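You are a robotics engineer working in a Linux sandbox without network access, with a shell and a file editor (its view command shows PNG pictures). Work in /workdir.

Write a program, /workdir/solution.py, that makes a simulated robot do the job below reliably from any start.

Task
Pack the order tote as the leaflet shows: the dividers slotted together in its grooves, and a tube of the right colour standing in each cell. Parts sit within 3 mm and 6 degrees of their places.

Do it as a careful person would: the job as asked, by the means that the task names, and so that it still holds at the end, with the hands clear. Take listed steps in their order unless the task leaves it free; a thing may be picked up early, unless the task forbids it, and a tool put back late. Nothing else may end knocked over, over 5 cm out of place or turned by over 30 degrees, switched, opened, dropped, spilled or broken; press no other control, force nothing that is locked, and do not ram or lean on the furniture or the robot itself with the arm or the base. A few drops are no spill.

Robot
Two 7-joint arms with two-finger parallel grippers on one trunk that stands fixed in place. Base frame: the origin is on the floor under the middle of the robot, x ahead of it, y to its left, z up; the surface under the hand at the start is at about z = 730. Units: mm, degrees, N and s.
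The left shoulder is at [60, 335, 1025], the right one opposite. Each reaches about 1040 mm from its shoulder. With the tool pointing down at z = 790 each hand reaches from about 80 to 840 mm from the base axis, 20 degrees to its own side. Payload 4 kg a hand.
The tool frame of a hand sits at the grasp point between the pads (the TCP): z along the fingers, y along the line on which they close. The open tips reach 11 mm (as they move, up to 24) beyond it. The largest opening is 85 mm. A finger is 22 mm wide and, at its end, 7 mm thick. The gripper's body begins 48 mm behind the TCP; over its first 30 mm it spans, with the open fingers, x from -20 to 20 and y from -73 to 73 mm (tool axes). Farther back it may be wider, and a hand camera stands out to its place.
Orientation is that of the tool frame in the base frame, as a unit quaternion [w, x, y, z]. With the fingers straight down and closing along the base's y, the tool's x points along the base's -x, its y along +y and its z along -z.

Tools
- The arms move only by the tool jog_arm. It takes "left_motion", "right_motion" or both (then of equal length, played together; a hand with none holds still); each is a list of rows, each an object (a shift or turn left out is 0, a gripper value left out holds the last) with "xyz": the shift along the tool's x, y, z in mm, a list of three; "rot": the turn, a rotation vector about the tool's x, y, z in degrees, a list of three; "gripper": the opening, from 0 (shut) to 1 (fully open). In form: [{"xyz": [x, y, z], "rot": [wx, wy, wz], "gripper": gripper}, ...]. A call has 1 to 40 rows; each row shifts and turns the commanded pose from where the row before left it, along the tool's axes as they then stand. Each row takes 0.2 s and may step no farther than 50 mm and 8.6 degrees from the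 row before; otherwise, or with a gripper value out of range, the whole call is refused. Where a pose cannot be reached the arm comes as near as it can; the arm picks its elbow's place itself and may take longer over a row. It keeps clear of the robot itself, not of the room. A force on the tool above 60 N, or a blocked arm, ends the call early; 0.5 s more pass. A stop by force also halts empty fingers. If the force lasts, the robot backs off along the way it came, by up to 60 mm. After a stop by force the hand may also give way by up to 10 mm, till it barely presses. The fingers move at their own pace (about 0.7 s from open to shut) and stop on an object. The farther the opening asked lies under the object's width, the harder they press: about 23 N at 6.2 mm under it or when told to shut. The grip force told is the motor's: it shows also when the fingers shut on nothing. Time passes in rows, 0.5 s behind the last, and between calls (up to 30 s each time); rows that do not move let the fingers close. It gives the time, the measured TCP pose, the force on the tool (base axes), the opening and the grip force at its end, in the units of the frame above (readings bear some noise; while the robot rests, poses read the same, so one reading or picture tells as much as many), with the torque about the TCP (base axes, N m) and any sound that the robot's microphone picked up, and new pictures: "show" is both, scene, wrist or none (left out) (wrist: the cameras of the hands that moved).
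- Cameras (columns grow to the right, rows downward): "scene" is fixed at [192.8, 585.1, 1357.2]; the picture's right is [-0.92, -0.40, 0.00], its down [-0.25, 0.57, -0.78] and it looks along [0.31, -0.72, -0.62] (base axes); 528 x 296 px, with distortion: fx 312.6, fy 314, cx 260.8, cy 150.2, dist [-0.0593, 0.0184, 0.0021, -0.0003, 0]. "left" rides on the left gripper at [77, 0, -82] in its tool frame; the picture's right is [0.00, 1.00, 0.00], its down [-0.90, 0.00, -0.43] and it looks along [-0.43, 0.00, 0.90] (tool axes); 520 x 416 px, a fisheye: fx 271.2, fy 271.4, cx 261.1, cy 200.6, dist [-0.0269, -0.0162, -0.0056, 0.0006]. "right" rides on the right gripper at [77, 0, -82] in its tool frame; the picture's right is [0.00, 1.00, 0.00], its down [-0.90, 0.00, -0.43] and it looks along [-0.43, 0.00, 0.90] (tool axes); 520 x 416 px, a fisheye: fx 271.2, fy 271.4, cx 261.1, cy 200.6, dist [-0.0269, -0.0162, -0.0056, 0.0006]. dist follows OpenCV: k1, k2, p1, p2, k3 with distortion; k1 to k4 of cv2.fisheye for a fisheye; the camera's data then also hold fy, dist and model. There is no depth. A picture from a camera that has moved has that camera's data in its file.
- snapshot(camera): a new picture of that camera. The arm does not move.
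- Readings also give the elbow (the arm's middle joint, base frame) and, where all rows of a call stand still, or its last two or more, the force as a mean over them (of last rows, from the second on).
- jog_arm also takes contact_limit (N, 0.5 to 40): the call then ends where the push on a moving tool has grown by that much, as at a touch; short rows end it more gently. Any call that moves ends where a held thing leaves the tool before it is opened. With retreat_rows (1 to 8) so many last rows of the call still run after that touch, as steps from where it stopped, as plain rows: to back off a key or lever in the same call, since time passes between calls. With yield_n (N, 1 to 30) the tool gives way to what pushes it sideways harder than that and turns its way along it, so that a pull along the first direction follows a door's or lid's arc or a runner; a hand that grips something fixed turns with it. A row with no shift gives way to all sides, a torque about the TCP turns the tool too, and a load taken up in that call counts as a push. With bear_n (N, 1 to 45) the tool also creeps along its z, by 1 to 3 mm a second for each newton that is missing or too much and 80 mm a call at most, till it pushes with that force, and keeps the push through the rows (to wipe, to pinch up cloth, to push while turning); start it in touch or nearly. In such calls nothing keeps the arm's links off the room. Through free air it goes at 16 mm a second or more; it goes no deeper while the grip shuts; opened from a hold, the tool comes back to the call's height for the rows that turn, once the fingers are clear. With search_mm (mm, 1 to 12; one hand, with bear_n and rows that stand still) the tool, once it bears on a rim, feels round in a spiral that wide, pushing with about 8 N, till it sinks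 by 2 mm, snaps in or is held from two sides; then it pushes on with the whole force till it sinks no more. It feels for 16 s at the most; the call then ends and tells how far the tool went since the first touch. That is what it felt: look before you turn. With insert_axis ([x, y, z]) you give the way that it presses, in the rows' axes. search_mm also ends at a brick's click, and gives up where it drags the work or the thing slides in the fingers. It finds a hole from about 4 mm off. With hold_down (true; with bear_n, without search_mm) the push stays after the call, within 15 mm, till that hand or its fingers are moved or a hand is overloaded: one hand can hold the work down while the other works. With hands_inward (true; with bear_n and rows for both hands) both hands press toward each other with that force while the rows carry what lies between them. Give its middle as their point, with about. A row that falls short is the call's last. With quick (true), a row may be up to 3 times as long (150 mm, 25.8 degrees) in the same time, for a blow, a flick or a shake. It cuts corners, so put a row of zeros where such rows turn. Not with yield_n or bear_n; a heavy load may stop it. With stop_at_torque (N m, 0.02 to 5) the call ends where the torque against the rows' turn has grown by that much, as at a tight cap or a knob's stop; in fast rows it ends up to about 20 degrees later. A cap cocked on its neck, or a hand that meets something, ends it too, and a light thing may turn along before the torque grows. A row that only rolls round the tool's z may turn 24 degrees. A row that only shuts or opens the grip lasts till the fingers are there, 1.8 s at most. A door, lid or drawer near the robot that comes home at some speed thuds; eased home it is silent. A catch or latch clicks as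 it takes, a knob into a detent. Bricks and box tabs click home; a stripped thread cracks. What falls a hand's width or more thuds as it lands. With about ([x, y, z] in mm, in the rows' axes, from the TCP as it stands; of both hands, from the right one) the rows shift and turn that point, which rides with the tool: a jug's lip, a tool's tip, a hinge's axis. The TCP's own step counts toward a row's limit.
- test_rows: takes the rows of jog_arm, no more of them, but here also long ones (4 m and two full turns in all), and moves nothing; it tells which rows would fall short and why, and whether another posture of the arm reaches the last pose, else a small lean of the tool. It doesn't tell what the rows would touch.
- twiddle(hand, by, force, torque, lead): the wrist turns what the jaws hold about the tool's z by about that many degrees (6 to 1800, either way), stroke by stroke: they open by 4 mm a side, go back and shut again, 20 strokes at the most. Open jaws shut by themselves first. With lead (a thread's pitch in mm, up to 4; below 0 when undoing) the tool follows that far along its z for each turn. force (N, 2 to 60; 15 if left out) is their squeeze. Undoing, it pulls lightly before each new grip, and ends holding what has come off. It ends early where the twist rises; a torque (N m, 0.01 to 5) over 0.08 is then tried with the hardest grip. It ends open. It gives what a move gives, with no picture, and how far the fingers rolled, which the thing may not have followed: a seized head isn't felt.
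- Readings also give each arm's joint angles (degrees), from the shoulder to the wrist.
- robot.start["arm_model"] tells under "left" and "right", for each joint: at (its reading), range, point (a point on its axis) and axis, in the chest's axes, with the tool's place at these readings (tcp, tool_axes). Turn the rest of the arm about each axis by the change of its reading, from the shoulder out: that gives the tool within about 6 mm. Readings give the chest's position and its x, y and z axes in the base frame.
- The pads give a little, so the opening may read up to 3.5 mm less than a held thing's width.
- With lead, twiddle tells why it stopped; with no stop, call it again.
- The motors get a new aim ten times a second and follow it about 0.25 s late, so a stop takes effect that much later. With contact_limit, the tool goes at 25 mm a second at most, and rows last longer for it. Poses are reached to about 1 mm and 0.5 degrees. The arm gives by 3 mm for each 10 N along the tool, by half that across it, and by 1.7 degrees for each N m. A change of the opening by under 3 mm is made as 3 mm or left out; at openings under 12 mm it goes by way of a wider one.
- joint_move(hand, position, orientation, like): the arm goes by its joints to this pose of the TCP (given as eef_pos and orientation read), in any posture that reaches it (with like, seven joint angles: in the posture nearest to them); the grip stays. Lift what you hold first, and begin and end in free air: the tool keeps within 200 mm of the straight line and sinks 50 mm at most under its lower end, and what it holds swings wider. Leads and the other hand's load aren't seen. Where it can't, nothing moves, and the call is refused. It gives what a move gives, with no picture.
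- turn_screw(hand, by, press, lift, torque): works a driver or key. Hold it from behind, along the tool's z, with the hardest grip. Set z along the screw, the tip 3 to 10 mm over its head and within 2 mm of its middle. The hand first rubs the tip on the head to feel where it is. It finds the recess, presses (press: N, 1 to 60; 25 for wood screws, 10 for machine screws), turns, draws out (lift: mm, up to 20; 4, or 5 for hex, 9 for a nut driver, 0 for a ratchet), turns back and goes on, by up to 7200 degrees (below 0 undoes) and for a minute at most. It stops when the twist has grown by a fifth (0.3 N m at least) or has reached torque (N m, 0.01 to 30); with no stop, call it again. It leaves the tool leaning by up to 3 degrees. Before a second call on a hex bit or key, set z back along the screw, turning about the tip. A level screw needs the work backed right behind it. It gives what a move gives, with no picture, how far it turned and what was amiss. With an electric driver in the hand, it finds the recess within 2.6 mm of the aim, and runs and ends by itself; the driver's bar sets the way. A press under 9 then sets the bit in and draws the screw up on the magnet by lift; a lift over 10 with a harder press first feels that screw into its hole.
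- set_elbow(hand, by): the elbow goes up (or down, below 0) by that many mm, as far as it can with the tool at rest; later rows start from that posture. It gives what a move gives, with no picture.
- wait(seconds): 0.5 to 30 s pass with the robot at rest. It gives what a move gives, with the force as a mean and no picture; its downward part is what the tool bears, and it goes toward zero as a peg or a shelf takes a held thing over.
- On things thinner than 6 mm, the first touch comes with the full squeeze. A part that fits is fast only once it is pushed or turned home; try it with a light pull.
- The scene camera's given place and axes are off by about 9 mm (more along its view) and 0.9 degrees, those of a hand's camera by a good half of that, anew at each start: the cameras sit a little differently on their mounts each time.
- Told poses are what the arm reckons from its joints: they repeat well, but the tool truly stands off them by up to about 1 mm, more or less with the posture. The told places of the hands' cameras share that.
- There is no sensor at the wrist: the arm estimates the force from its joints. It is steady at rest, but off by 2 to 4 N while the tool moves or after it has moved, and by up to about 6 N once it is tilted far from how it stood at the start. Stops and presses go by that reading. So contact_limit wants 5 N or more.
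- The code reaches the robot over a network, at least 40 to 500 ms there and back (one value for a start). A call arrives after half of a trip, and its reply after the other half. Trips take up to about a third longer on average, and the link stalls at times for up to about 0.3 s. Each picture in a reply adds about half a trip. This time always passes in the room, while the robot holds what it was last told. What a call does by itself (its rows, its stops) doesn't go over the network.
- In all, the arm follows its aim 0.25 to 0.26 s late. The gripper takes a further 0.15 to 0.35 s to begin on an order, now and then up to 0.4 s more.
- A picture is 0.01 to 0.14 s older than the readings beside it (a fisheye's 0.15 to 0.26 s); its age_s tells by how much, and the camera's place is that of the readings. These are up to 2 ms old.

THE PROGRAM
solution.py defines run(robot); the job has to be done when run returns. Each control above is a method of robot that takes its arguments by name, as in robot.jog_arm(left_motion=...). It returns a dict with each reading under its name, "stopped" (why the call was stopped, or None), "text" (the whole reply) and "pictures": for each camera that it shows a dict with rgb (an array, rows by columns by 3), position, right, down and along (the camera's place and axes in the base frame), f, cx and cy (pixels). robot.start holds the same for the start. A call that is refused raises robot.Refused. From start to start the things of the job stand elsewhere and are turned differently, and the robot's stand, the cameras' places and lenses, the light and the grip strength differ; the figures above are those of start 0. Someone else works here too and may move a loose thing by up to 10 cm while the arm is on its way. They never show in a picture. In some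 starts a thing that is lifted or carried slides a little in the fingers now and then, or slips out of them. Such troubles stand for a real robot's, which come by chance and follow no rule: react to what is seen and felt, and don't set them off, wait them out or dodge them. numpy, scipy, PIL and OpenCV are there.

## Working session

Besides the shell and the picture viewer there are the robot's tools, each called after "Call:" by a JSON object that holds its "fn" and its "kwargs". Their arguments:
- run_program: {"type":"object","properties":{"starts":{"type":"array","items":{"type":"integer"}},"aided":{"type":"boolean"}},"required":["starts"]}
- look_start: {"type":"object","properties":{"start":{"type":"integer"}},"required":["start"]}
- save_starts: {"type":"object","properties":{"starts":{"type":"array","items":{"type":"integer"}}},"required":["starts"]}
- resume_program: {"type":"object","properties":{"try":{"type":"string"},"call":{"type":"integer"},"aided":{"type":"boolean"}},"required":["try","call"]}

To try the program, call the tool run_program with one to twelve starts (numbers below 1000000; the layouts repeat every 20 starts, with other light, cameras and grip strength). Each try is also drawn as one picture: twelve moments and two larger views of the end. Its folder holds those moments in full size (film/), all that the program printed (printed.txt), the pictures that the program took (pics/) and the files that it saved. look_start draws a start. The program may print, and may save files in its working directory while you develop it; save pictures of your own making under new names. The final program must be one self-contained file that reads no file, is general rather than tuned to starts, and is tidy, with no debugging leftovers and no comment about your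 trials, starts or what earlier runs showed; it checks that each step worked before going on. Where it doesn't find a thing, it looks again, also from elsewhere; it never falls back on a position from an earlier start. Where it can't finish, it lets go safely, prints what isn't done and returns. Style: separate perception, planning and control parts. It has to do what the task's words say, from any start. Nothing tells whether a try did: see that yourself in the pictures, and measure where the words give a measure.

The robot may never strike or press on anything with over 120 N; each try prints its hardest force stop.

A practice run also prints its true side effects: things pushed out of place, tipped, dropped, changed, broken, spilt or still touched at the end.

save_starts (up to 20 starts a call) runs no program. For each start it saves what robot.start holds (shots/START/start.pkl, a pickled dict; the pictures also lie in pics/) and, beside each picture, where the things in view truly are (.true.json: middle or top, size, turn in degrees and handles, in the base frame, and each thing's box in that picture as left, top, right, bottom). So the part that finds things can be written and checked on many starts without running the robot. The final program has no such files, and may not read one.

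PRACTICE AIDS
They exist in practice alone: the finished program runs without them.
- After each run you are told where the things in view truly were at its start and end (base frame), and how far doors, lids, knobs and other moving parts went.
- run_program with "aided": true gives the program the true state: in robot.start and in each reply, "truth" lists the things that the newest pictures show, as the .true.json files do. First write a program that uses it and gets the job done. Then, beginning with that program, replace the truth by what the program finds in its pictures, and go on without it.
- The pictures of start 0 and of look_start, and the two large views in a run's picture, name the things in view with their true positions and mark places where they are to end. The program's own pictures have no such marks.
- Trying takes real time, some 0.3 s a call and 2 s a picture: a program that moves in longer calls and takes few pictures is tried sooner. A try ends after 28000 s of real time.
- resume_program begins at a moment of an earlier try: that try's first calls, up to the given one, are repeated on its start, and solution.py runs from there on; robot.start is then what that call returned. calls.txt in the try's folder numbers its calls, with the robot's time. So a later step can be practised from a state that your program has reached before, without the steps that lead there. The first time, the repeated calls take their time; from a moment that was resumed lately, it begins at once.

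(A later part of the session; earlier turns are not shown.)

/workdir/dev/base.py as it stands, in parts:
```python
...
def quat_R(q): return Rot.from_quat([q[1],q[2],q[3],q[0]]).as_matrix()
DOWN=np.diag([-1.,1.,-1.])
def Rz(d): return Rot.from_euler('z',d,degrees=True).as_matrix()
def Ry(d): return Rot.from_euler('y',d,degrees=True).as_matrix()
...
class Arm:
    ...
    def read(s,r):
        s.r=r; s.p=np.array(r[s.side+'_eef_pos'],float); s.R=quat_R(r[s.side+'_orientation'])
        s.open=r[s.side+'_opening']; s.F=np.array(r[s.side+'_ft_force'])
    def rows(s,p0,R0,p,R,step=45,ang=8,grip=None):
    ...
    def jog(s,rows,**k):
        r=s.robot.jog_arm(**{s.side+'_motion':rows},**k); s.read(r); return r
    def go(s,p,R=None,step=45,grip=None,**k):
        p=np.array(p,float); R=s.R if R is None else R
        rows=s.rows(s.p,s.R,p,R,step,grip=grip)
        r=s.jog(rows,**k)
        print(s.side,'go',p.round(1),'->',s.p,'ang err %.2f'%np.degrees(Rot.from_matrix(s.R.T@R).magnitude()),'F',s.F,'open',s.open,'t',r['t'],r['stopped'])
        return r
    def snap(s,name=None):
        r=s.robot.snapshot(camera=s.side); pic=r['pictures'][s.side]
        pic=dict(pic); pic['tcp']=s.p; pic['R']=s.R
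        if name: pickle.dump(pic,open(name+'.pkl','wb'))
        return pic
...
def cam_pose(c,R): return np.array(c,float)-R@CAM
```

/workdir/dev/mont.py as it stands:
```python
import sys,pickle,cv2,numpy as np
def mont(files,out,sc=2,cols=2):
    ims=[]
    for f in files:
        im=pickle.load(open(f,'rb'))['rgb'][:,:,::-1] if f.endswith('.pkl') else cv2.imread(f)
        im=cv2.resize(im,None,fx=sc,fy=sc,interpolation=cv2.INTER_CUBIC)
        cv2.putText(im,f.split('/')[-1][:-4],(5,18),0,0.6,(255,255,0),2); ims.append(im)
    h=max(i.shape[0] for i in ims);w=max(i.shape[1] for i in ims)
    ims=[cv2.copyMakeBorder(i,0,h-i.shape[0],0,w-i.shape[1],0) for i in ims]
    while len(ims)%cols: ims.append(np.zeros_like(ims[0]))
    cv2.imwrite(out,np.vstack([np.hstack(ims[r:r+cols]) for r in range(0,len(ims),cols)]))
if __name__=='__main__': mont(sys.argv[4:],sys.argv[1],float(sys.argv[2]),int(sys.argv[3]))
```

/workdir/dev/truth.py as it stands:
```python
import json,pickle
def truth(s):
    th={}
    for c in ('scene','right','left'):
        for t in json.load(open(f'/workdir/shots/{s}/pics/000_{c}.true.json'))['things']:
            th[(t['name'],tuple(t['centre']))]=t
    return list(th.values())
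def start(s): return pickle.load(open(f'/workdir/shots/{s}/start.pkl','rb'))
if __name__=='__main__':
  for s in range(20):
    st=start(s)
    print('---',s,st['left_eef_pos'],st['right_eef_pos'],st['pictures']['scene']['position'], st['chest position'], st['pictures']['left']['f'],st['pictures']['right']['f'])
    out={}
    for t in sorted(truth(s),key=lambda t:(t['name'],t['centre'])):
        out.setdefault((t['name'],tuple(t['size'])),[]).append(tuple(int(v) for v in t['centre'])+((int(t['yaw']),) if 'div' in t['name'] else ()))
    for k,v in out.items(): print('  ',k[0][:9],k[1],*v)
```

View /workdir/viz/a.png

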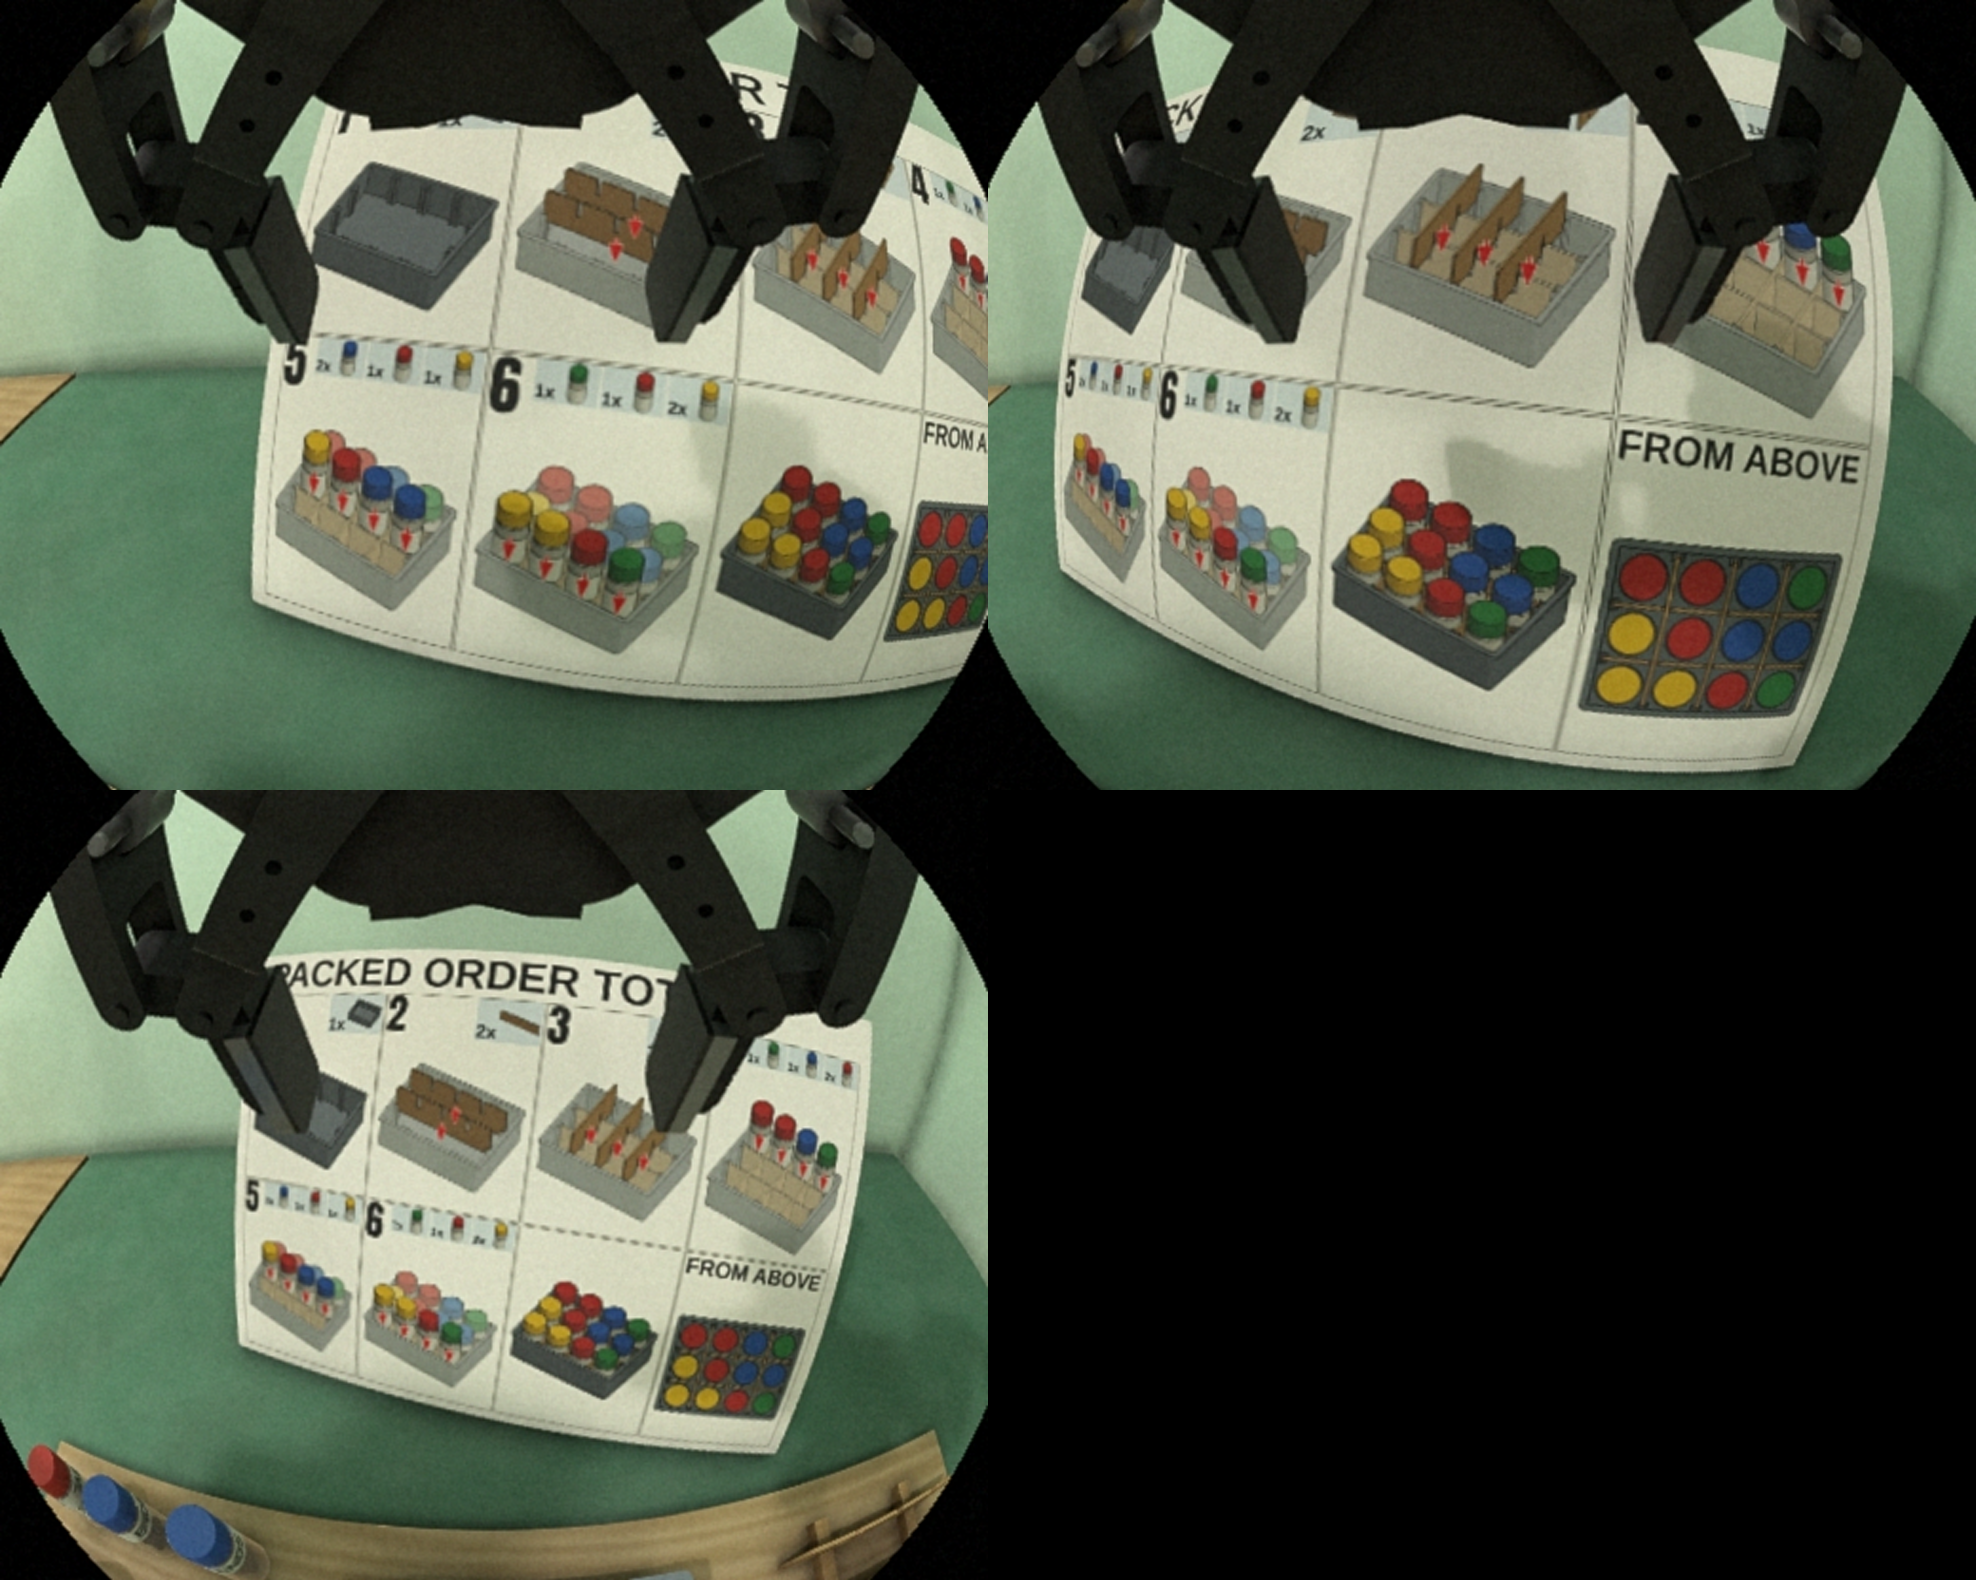

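View /workdir/viz/b.png

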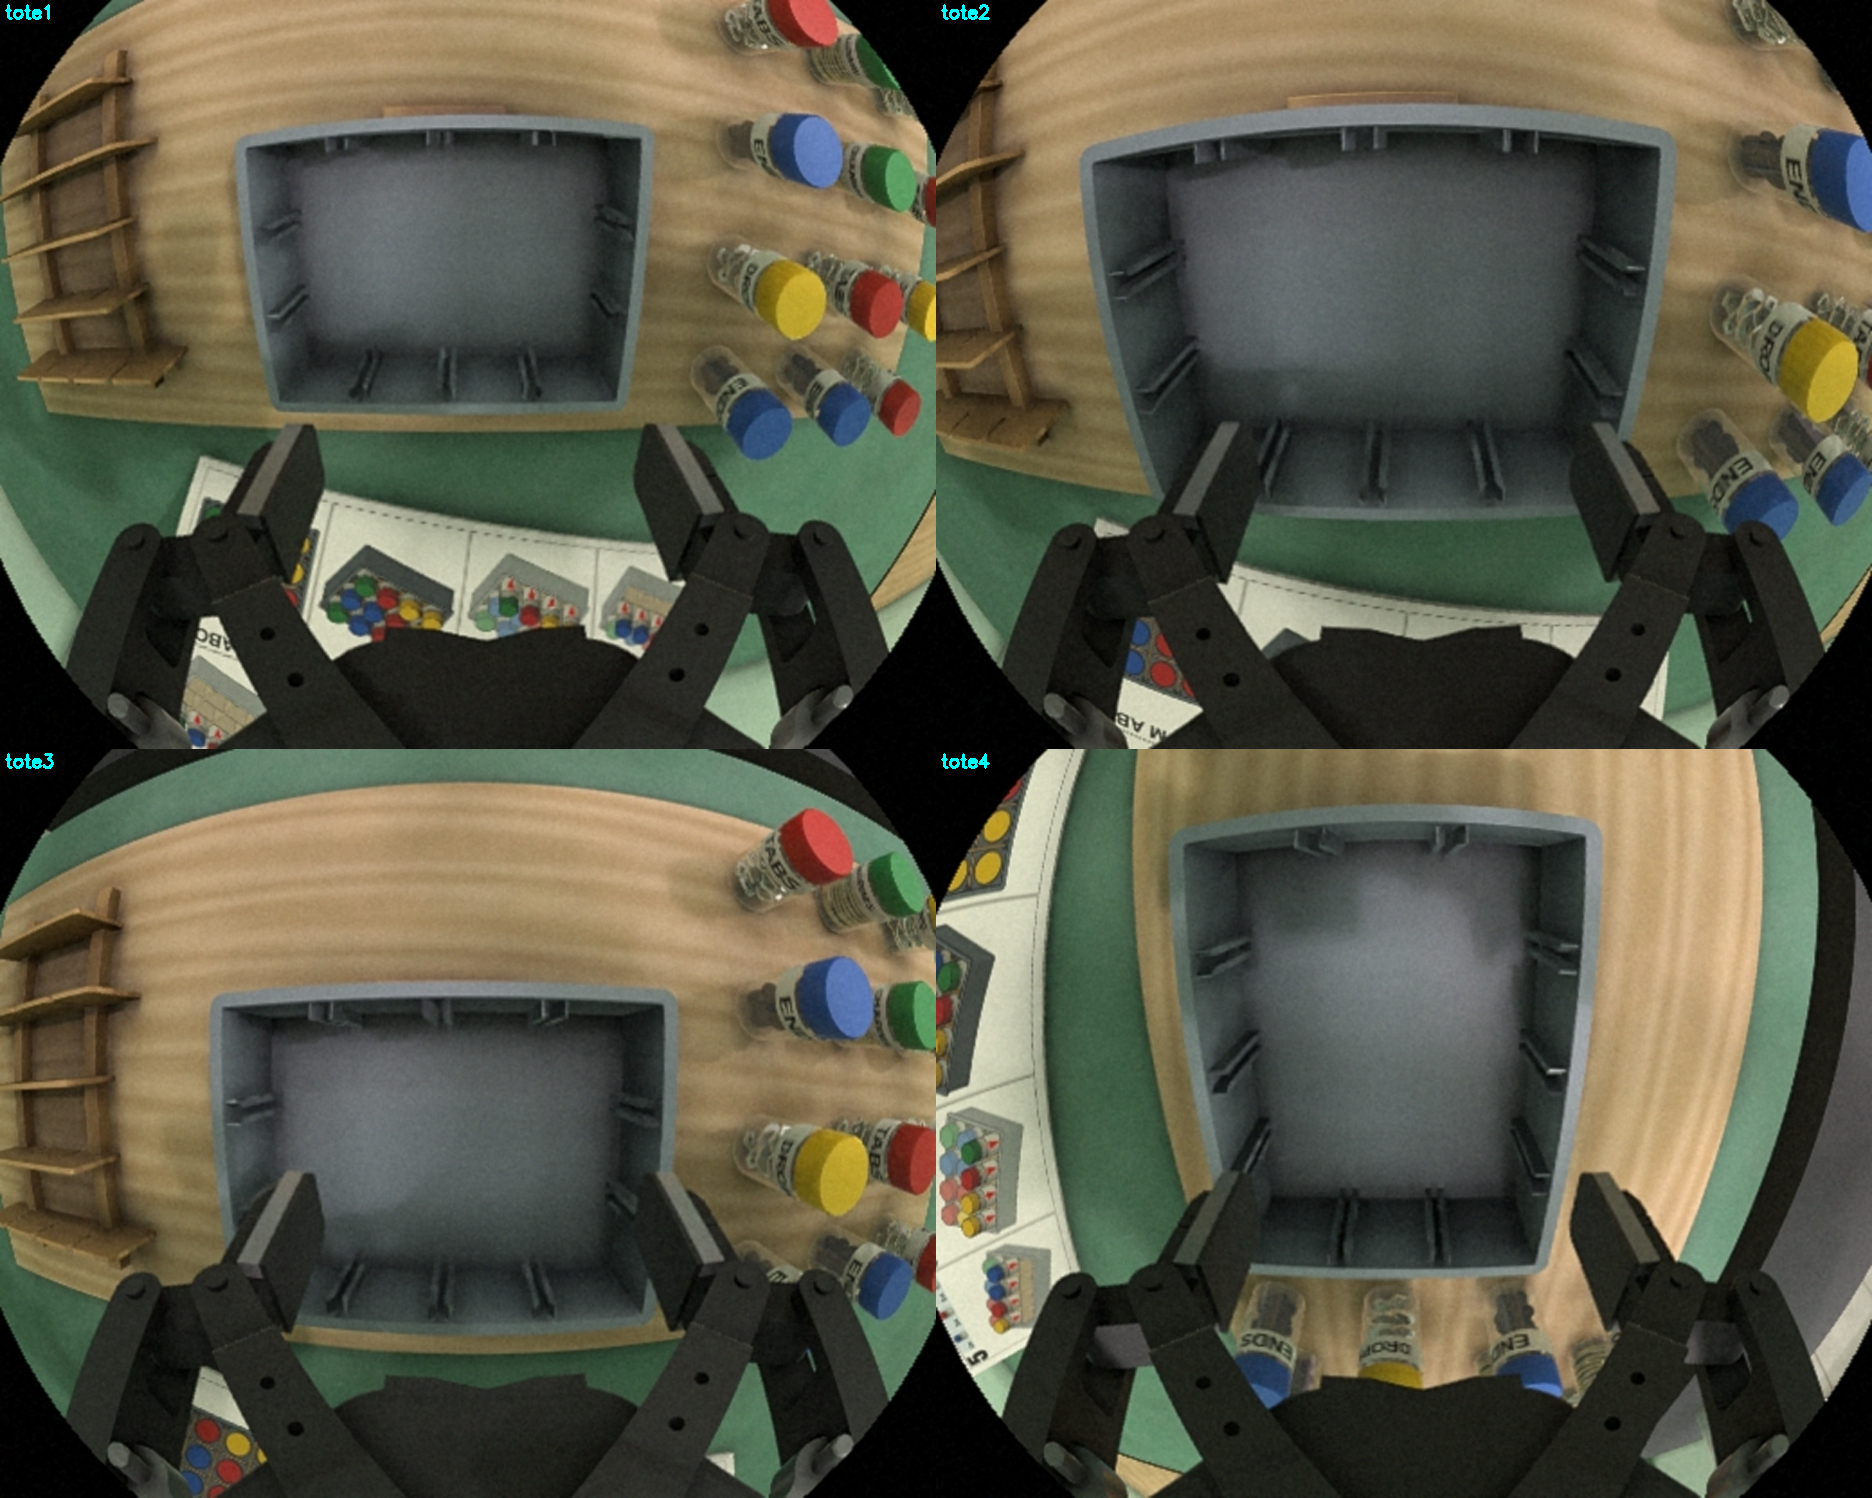

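View /workdir/viz/c.png

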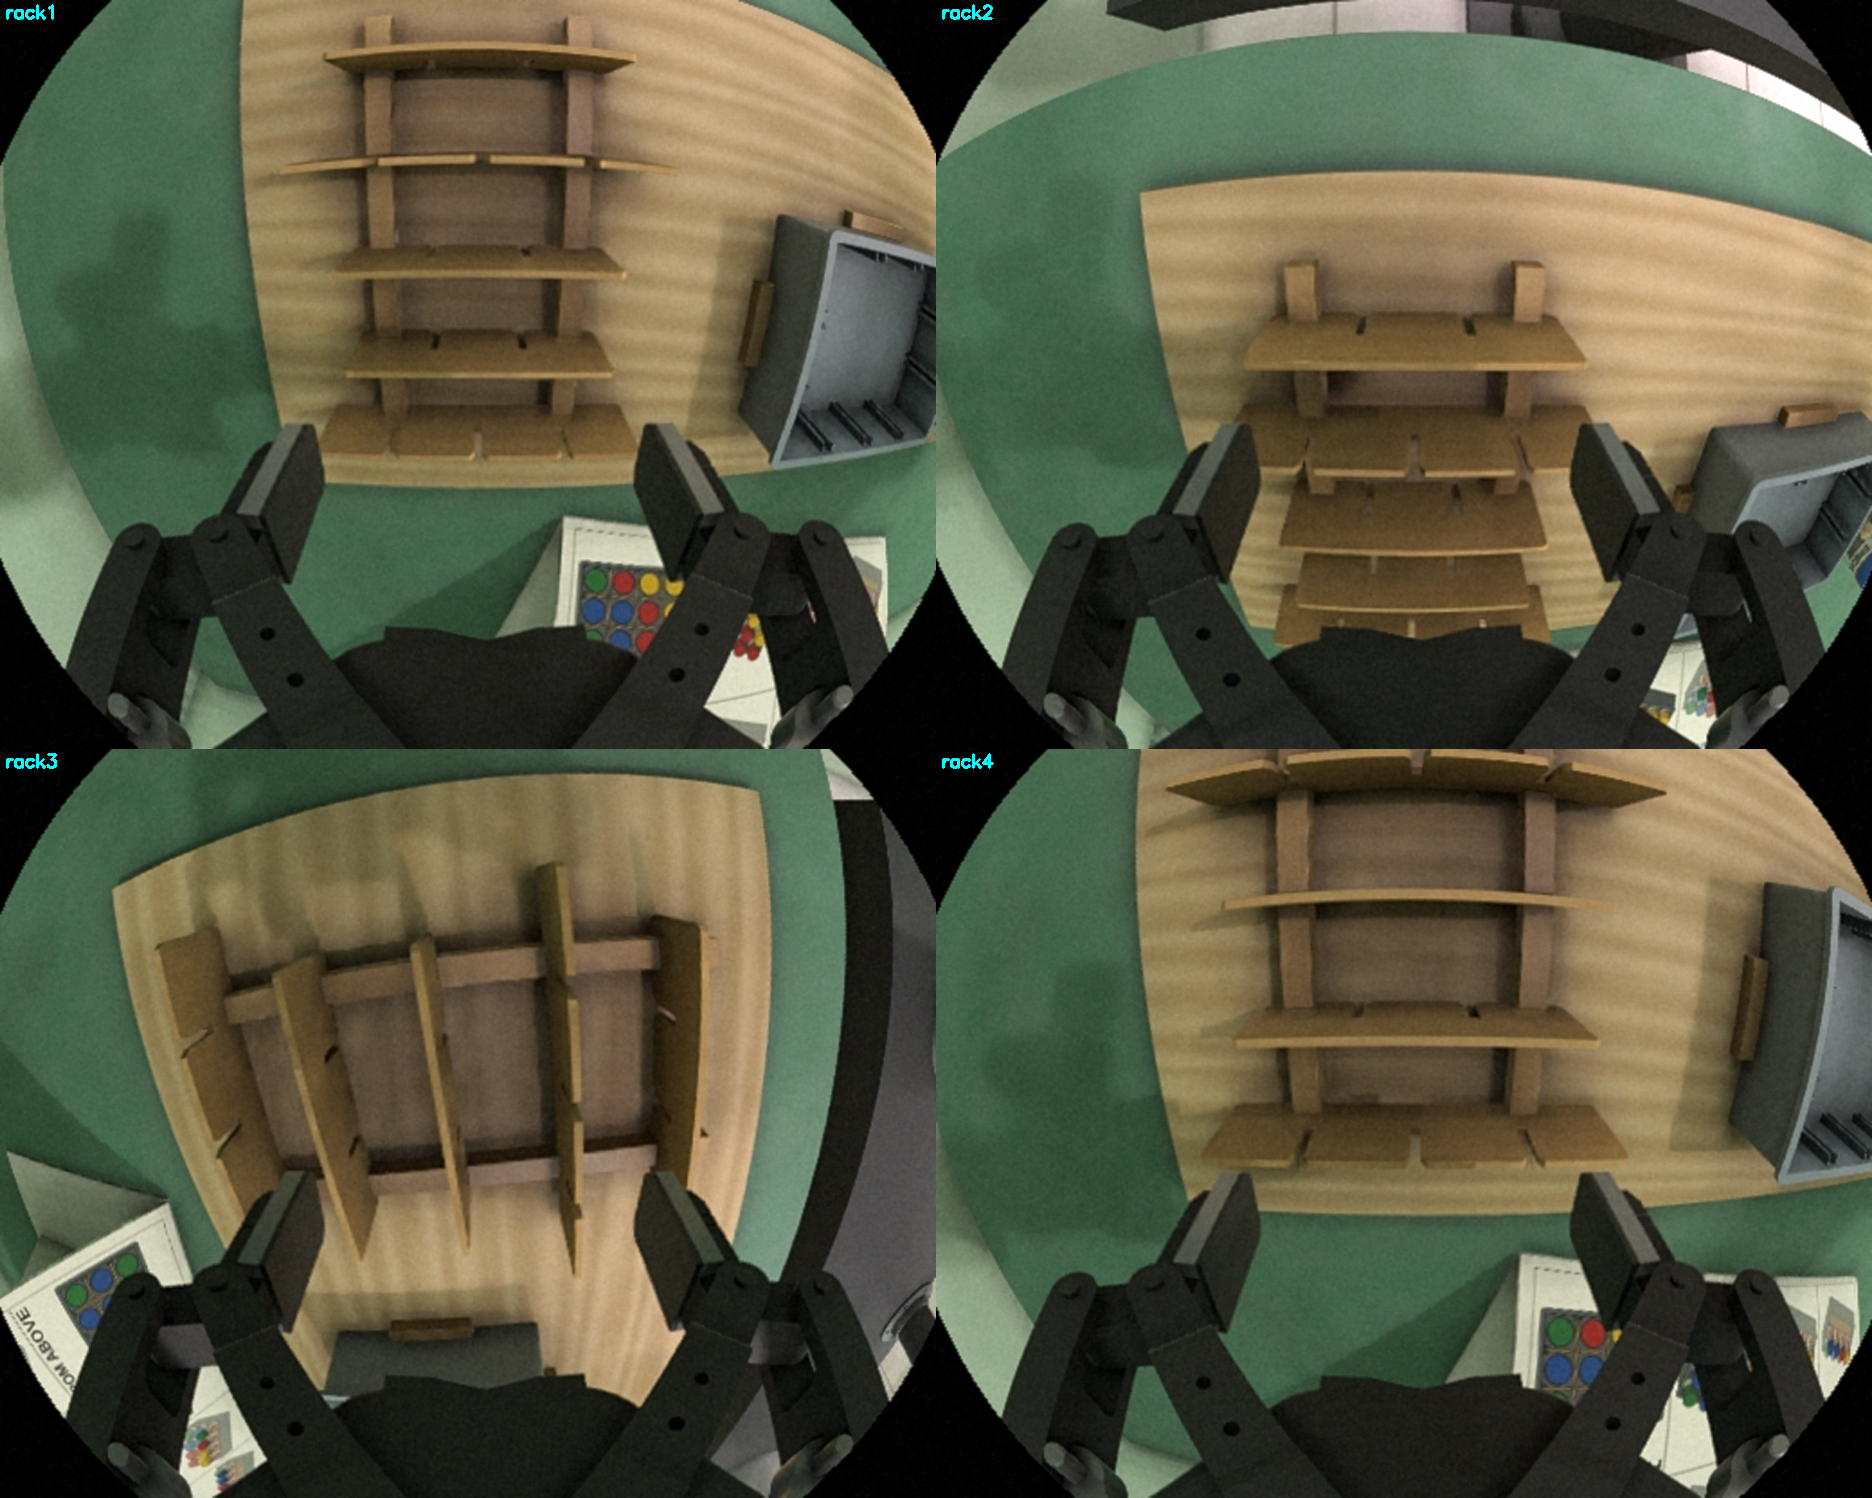

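View /workdir/runs/003_start0/film.png

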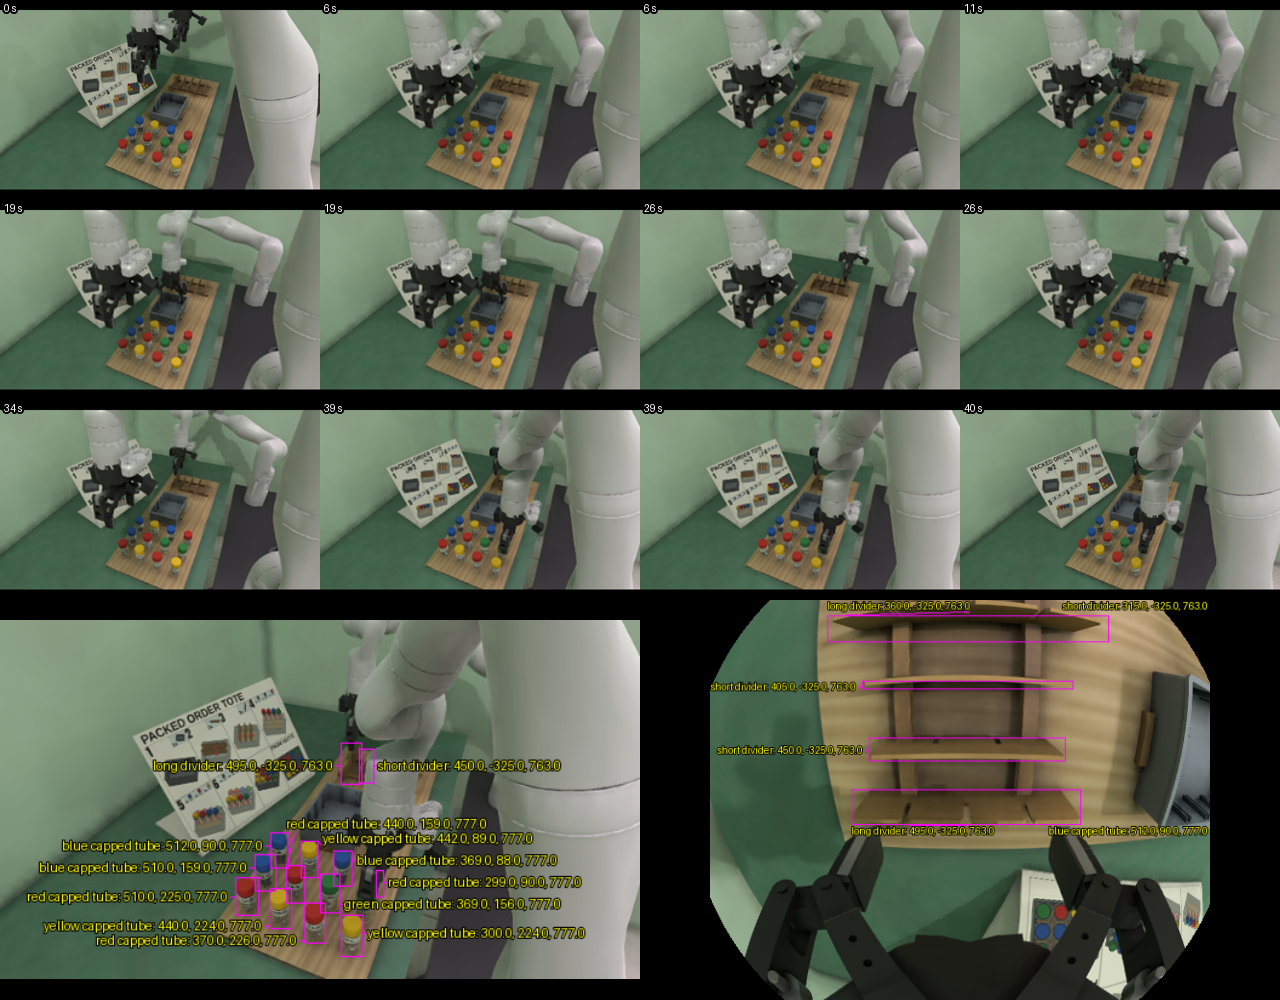

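```bash
cd /workdir; R=runs/003_start0; ls $R/film; python3 dev/mont.py viz/c.png 1.8 2 $R/tubes?.pkl; python3 - <<'E'
import sys; sys.path.insert(0,'dev')
from truth import *
import numpy as np
from base import *
for s in range(20):
    st=start(s)
    for c in ('left','right'):
        p=st['pictures'][c]; R=quat_R(st[c+'_orientation'])
        if s<6: print(s,c,p['f'],p['fy'],p['cx'],p['cy'],p['dist'],(R.T@(p['position']-st[c+'_eef_pos'])).round(1),(R.T@p['along']).round(3),p['rgb'].shape)
print(set((start(s)['pictures'][c]['f'],start(s)['pictures'][c]['cx']) for s in range(20) for c in ('left','right')))
for s in range(20): st=start(s); print(s,st['left_joint angles'],st['right_joint angles'])
E
```

```text
00_0s.png
01_6s.png
02_6s.png
03_11s.png
04_19s.png
05_19s.png
06_26s.png
07_26s.png
08_34s.png
09_39s.png
10_39s.png
11_40s.png
0 left 271.2 271.4 261.1 200.6 [-0.0269 -0.0162 -0.0056  0.0006] [ 77.    0.5 -80.8] [-0.431 -0.001  0.903] (416, 520, 3)
0 right 271.2 271.4 261.1 200.6 [-0.0269 -0.0162 -0.0056  0.0006] [ 77.3  -0.7 -82.2] [-0.431 -0.     0.902] (416, 520, 3)
1 left 271.2 271.4 261.1 200.6 [-0.0269 -0.0162 -0.0056  0.0006] [ 77.    0.1 -80.7] [-0.43   0.001  0.903] (416, 520, 3)
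1 right 271.2 271.4 261.1 200.6 [-0.0269 -0.0162 -0.0056  0.0006] [ 76.3  -0.8 -82.1] [-0.43   0.001  0.903] (416, 520, 3)
2 left 271.2 271.4 261.1 200.6 [-0.0269 -0.0162 -0.0056  0.0006] [ 76.9   0.5 -80.4] [-0.432 -0.001  0.902] (416, 520, 3)
2 right 271.2 271.4 261.1 200.6 [-0.0269 -0.0162 -0.0056  0.0006] [ 77.6  -0.9 -82.1] [-0.432  0.     0.902] (416, 520, 3)
3 left 271.2 271.4 261.1 200.6 [-0.0269 -0.0162 -0.0056  0.0006] [ 77.3   0.1 -80.6] [-0.43  -0.     0.903] (416, 520, 3)
3 right 271.2 271.4 261.1 200.6 [-0.0269 -0.0162 -0.0056  0.0006] [ 77.2  -0.9 -81.9] [-0.43  -0.001  0.903] (416, 520, 3)
4 left 271.2 271.4 261.1 200.6 [-0.0269 -0.0162 -0.0056  0.0006] [ 76.8  -0.8 -80.7] [-0.431  0.001  0.902] (416, 520, 3)
4 right 271.2 271.4 261.1 200.6 [-0.0269 -0.0162 -0.0056  0.0006] [ 75.9   0.4 -82.4] [-0.431  0.     0.902] (416, 520, 3)
5 left 271.2 271.4 261.1 200.6 [-0.0269 -0.0162 -0.0056  0.0006] [ 77.4   0.1 -80.8] [-0.431  0.     0.902] (416, 520, 3)
5 right 271.2 271.4 261.1 200.6 [-0.0269 -0.0162 -0.0056  0.0006] [ 76.5  -1.  -82.4] [-0.432  0.001  0.902] (416, 520, 3)
{(271.2, 261.1)}
0 [1.6, 22.3, -40.3, 80.8, 14.2, 82.0, 138.1] [-8.7, 18.1, -44.3, 87.5, 12.7, 79.6, 143.5]
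1 [133.1, -46.3, 80.1, 93.5, 45.6, 94.7, 127.5] [6.3, 21.8, -34.0, 80.9, 12.2, 80.9, 139.7]
2 [134.2, -45.7, 80.2, 91.8, 45.2, 95.8, 127.7] [11.9, 21.1, -26.5, 79.4, 9.3, 81.7, 141.8]
3 [-35.7, 29.0, -67.0, 90.3, 27.1, 78.8, 145.8] [7.5, 21.4, -32.2, 80.2, 11.3, 81.6, 140.5]
4 [-9.5, 24.6, -33.0, 89.3, 13.9, 70.3, 154.1] [-1.8, 19.4, -39.7, 83.1, 12.3, 81.8, 142.0]
5 [-31.4, 32.3, -71.7, 82.5, 30.5, 86.8, 140.9] [-20.1, 30.8, -55.1, 85.7, 25.6, 76.7, 142.9]
6 [-35.1, 18.6, -71.4, 89.8, 17.6, 84.4, 142.8] [-22.3, 29.7, -58.9, 81.1, 25.3, 83.1, 143.9]
7 [-3.0, 29.9, -39.1, 74.3, 18.5, 82.2, 145.3] [-22.3, 32.3, -58.1, 87.6, 27.9, 75.8, 141.2]
8 [-25.5, 18.8, -46.3, 81.7, 13.6, 85.2, 159.6] [-1.5, 33.7, -40.4, 77.2, 21.5, 76.8, 141.1]
9 [-26.9, 19.5, -65.6, 87.1, 17.8, 84.8, 141.0] [-8.4, 30.5, -45.2, 77.4, 21.4, 80.8, 143.8]
10 [-30.5, 24.7, -75.9, 87.9, 24.0, 85.9, 134.1] [-8.3, 18.3, -45.1, 85.1, 13.0, 82.0, 142.9]
11 [21.9, 21.0, 44.9, 92.0, -15.3, 73.3, -154.5] [38.0, 17.5, -6.7, 85.9, 2.1, 76.7, 135.0]
12 [-37.1, 40.1, -70.8, 87.2, 38.1, 80.0, 143.8] [-14.3, 31.7, -49.9, 84.8, 24.6, 74.9, 142.2]
13 [-27.7, 30.2, -44.5, 81.4, 21.2, 77.1, 162.3] [20.7, 22.2, -17.5, 76.0, 6.6, 82.7, 142.4]
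14 [23.1, 22.5, 43.2, 88.4, -15.8, 75.2, -158.0] [22.2, 23.2, -17.7, 71.0, 6.8, 86.8, 141.1]
15 [-14.7, 26.8, -46.4, 80.8, 19.4, 80.6, 148.4] [1.5, 34.8, -39.4, 74.4, 21.6, 78.2, 139.9]
16 [2.2, 24.4, -41.6, 83.1, 16.2, 78.5, 135.7] [32.8, 36.9, 73.1, 83.9, -35.2, 84.9, -140.0]
17 [-9.5, 21.5, -31.6, 83.6, 11.3, 78.1, 157.4] [-14.2, 30.5, -50.9, 80.5, 23.7, 80.1, 143.4]
18 [7.0, 33.8, -30.1, 74.8, 16.7, 75.7, 143.0] [-36.1, 29.3, -58.4, 92.6, 25.8, 72.9, 153.2]
19 [-6.3, 26.5, -37.1, 78.2, 15.9, 80.3, 149.6] [-18.0, 28.9, -53.5, 79.9, 23.1, 82.4, 145.0]
```

View /workdir/viz/c.png

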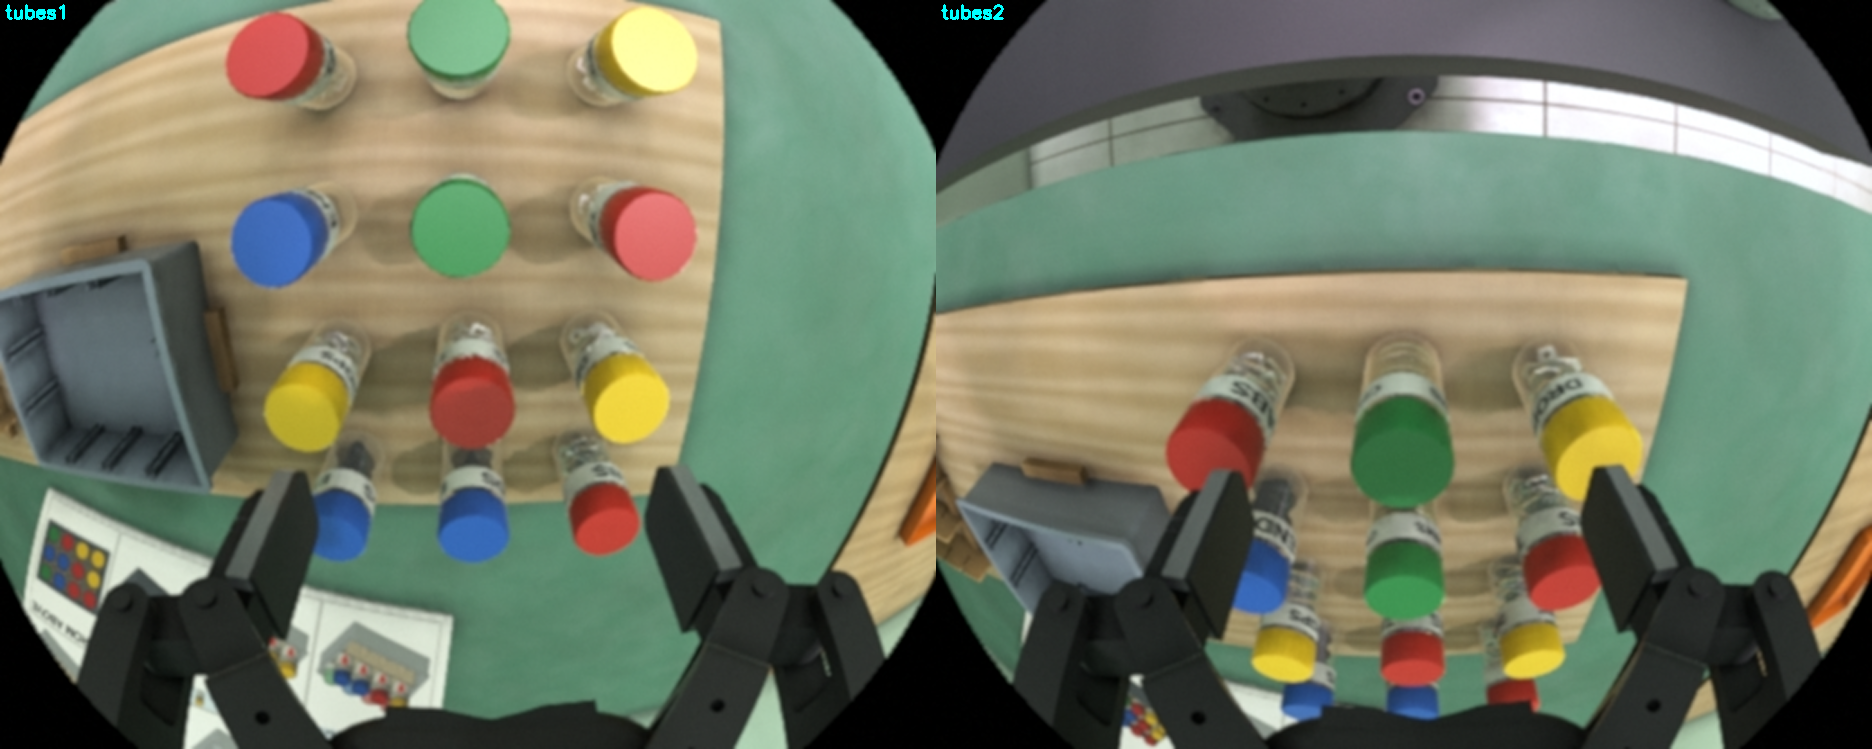

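```bash
cd /workdir; python3 - <<'E'
import re
s=open('dev/base.py').read()
s=s.replace("""r=s.robot.snapshot(camera=s.side); pic=r['pictures'][s.side]
""","""r=s.robot.snapshot(camera=s.side); pic=r['pictures'][s.side]; p0=s.p; s.read(r)
        print('   snap',name,'moved',(s.p-p0).round(1),'cam',(s.R.T@(pic['position']-s.p)).round(1),'J',r[s.side+'_joint angles'])
""").replace("pic['tcp']=s.p; pic['R']=s.R","pic['tcp']=s.p; pic['R']=s.R; pic['J']=r[s.side+'_joint angles']; pic['open']=s.open")
s=s.replace("rows=s.rows(s.p,s.R,p,R,step,grip=grip)","rows=s.rows(s.p,s.R,p,R,step,grip=grip)+[{'xyz':[0,0,0]}]*2")
open('dev/base.py','w').write(s)
E
cat dev/base.py > solution.py; cat >> solution.py <<'E'
def look(A,target,dist,yaw,pitch,name):
    R=Rz(yaw)@Ry(pitch)@DOWN
    along=R@np.array([-0.2,0,0.98])
    A.go(cam_pose(np.array(target)-along*dist,R),R); A.snap(name)
def run(robot):
    L=Arm(robot,'left'); A=Arm(robot,'right')
    L.go([430,300,1050],DOWN)
    for H,n in ((A,'r'),(L,'l')):
        T=[445,-50,790]; i=0
        H.go([445,-50,950],DOWN)
        for yaw,pitch,d in ((0,0,230),(0,20,170),(0,-20,170),(0,0,140),(45,0,170),(90,0,230),(90,20,170),(90,-20,170),(90,0,140),(135,0,170),(180,0,170),(180,0,140),(225,0,170),(270,0,170)):
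            look(H,T,d,yaw,pitch,f'{n}{i:02d}'); i+=1
        H.go([445,-50,900],Rz(135)@DOWN)
        for g in (1,0.8,0.6,0.4,0.2,0.1,0):
            r=H.jog([{'gripper':g}]); print(g,H.open,r['t']); H.snap(f'{n}g{int(g*10):02d}')
        H.go([400,-300 if n=='r' else 300,950],Rz(90)@DOWN,grip=1.0)
        if n=='r':
            A.go([270,-325,830],Rz(90)@DOWN); A.go([330,-325,830],Ry(-30)@DOWN); A.snap('face1')
            A.go([420,-325,900],Rz(90)@DOWN);A.go([480,-325,830],Rz(180)@Ry(-20)@DOWN); A.snap('face2')
            A.go([400,-300,950],Rz(90)@DOWN)
E
```

```text
(no output)
```

Call:
{"fn": "run_program", "kwargs": {"starts": [0]}}

```text
start 0: the program crashed; ended at 7 s after 4 calls; force stops 0; side effects: none; picture: runs/004_start0/film.png
truly, at the start (base frame, mm): long divider middle [360.0, -325.0, 763.0], turned -90.0 degrees; long divider middle [495.0, -325.0, 763.0], turned -90.0 degrees; short divider middle [315.0, -325.0, 763.0], turned -90.0 degrees; short divider middle [405.0, -325.0, 763.0], turned -90.0 degrees; short divider middle [450.0, -325.0, 763.0], turned -90.0 degrees; red capped tube middle [510.0, 225.0, 777.0], turned -42.0 degrees; red capped tube middle [370.0, 226.0, 777.0], turned -55.0 degrees; blue capped tube middle [369.0, 88.0, 777.0], turned -34.0 degrees; green capped tube middle [369.0, 156.0, 777.0], turned -77.0 degrees; yellow capped tube middle [442.0, 89.0, 777.0], turned -70.0 degrees; red capped tube middle [440.0, 159.0, 777.0], turned -91.0 degrees; blue capped tube middle [512.0, 90.0, 777.0], turned -108.0 degrees; blue capped tube middle [510.0, 159.0, 777.0], turned -73.0 degrees; yellow capped tube middle [300.0, 224.0, 777.0], turned -118.0 degrees; yellow capped tube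 middle [440.0, 224.0, 777.0], turned -69.0 degrees; red capped tube middle [299.0, 90.0, 777.0], turned -67.0 degrees
truly, at the end (base frame, mm): long divider middle [360.0, -325.0, 763.0], turned -90.0 degrees; long divider middle [495.0, -325.0, 763.0], turned -90.0 degrees; short divider middle [315.0, -325.0, 763.0], turned -90.0 degrees; short divider middle [405.0, -325.0, 763.0], turned -90.0 degrees; short divider middle [450.0, -325.0, 763.0], turned -90.0 degrees; red capped tube middle [510.0, 225.0, 777.0], turned -42.0 degrees; red capped tube middle [370.0, 226.0, 777.0], turned -55.0 degrees; blue capped tube middle [369.0, 88.0, 777.0], turned -34.0 degrees; green capped tube middle [369.0, 156.0, 777.0], turned -77.0 degrees; yellow capped tube middle [442.0, 89.0, 777.0], turned -70.0 degrees; red capped tube middle [440.0, 159.0, 777.0], turned -91.0 degrees; blue capped tube middle [512.0, 90.0, 777.0], turned -108.0 degrees; blue capped tube middle [510.0, 159.0, 777.0], turned -73.0 degrees; yellow capped tube middle [300.0, 224.0, 777.0], turned -118.0 degrees; yellow capped tube middle [440.0, 224.0, 777.0], turned -69.0 degrees; red capped tube middle [299.0, 90.0, 777.0], turned -67.0 degrees
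left go [ 430.  300. 1050.] -> [ 429.8  300.2 1049.9] ang err 0.20 F [ 0.1  0.3 -0.5] open 85.2 t 2.1 None
right go [445. -50. 950.] -> [445.1 -49.8 949.5] ang err 0.00 F [-0.9  0.8 -0.2] open 85.2 t 4.2 None
right go [476.  -50.  933.4] -> [475.7 -50.1 933.8] ang err 0.00 F [-1.4  1.  -1.9] open 85.2 t 5.8 None
Traceback (most recent call last):
  File "solution.py", line 51, in run
    look(H,T,d,yaw,pitch,f'{n}{i:02d}'); i+=1
    ~~~~^^^^^^^^^^^^^^^^^^^^^^^^^^^^^^^
  File "solution.py", line 43, in look
    A.go(cam_pose(np.array(target)-along*dist,R),R); A.snap(name)
                                                     ~~~~~~^^^^^^
  File "solution.py", line 33, in snap
    r=s.robot.snapshot(camera=s.side); pic=r['pictures'][s.side]; p0=s.p; s.read(r)
                                                                          ~~~~~~^^^
  File "solution.py", line 13, in read
    s.r=r; s.p=np.array(r[s.side+'_eef_pos'],float); s.R=quat_R(r[s.side+'_orientation'])
                        ~^^^^^^^^^^^^^^^^^^^
KeyError: 'right_eef_pos'
```

```bash
cd /workdir; sed -i "s/r=s.robot.snapshot(camera=s.side); pic/r=s.robot.jog_arm(**{s.side+'_motion':[{'xyz':[0,0,0]}]},show='wrist'); pic/" dev/base.py solution.py; grep -c "show='wrist'" solution.py
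```

```text
1
```

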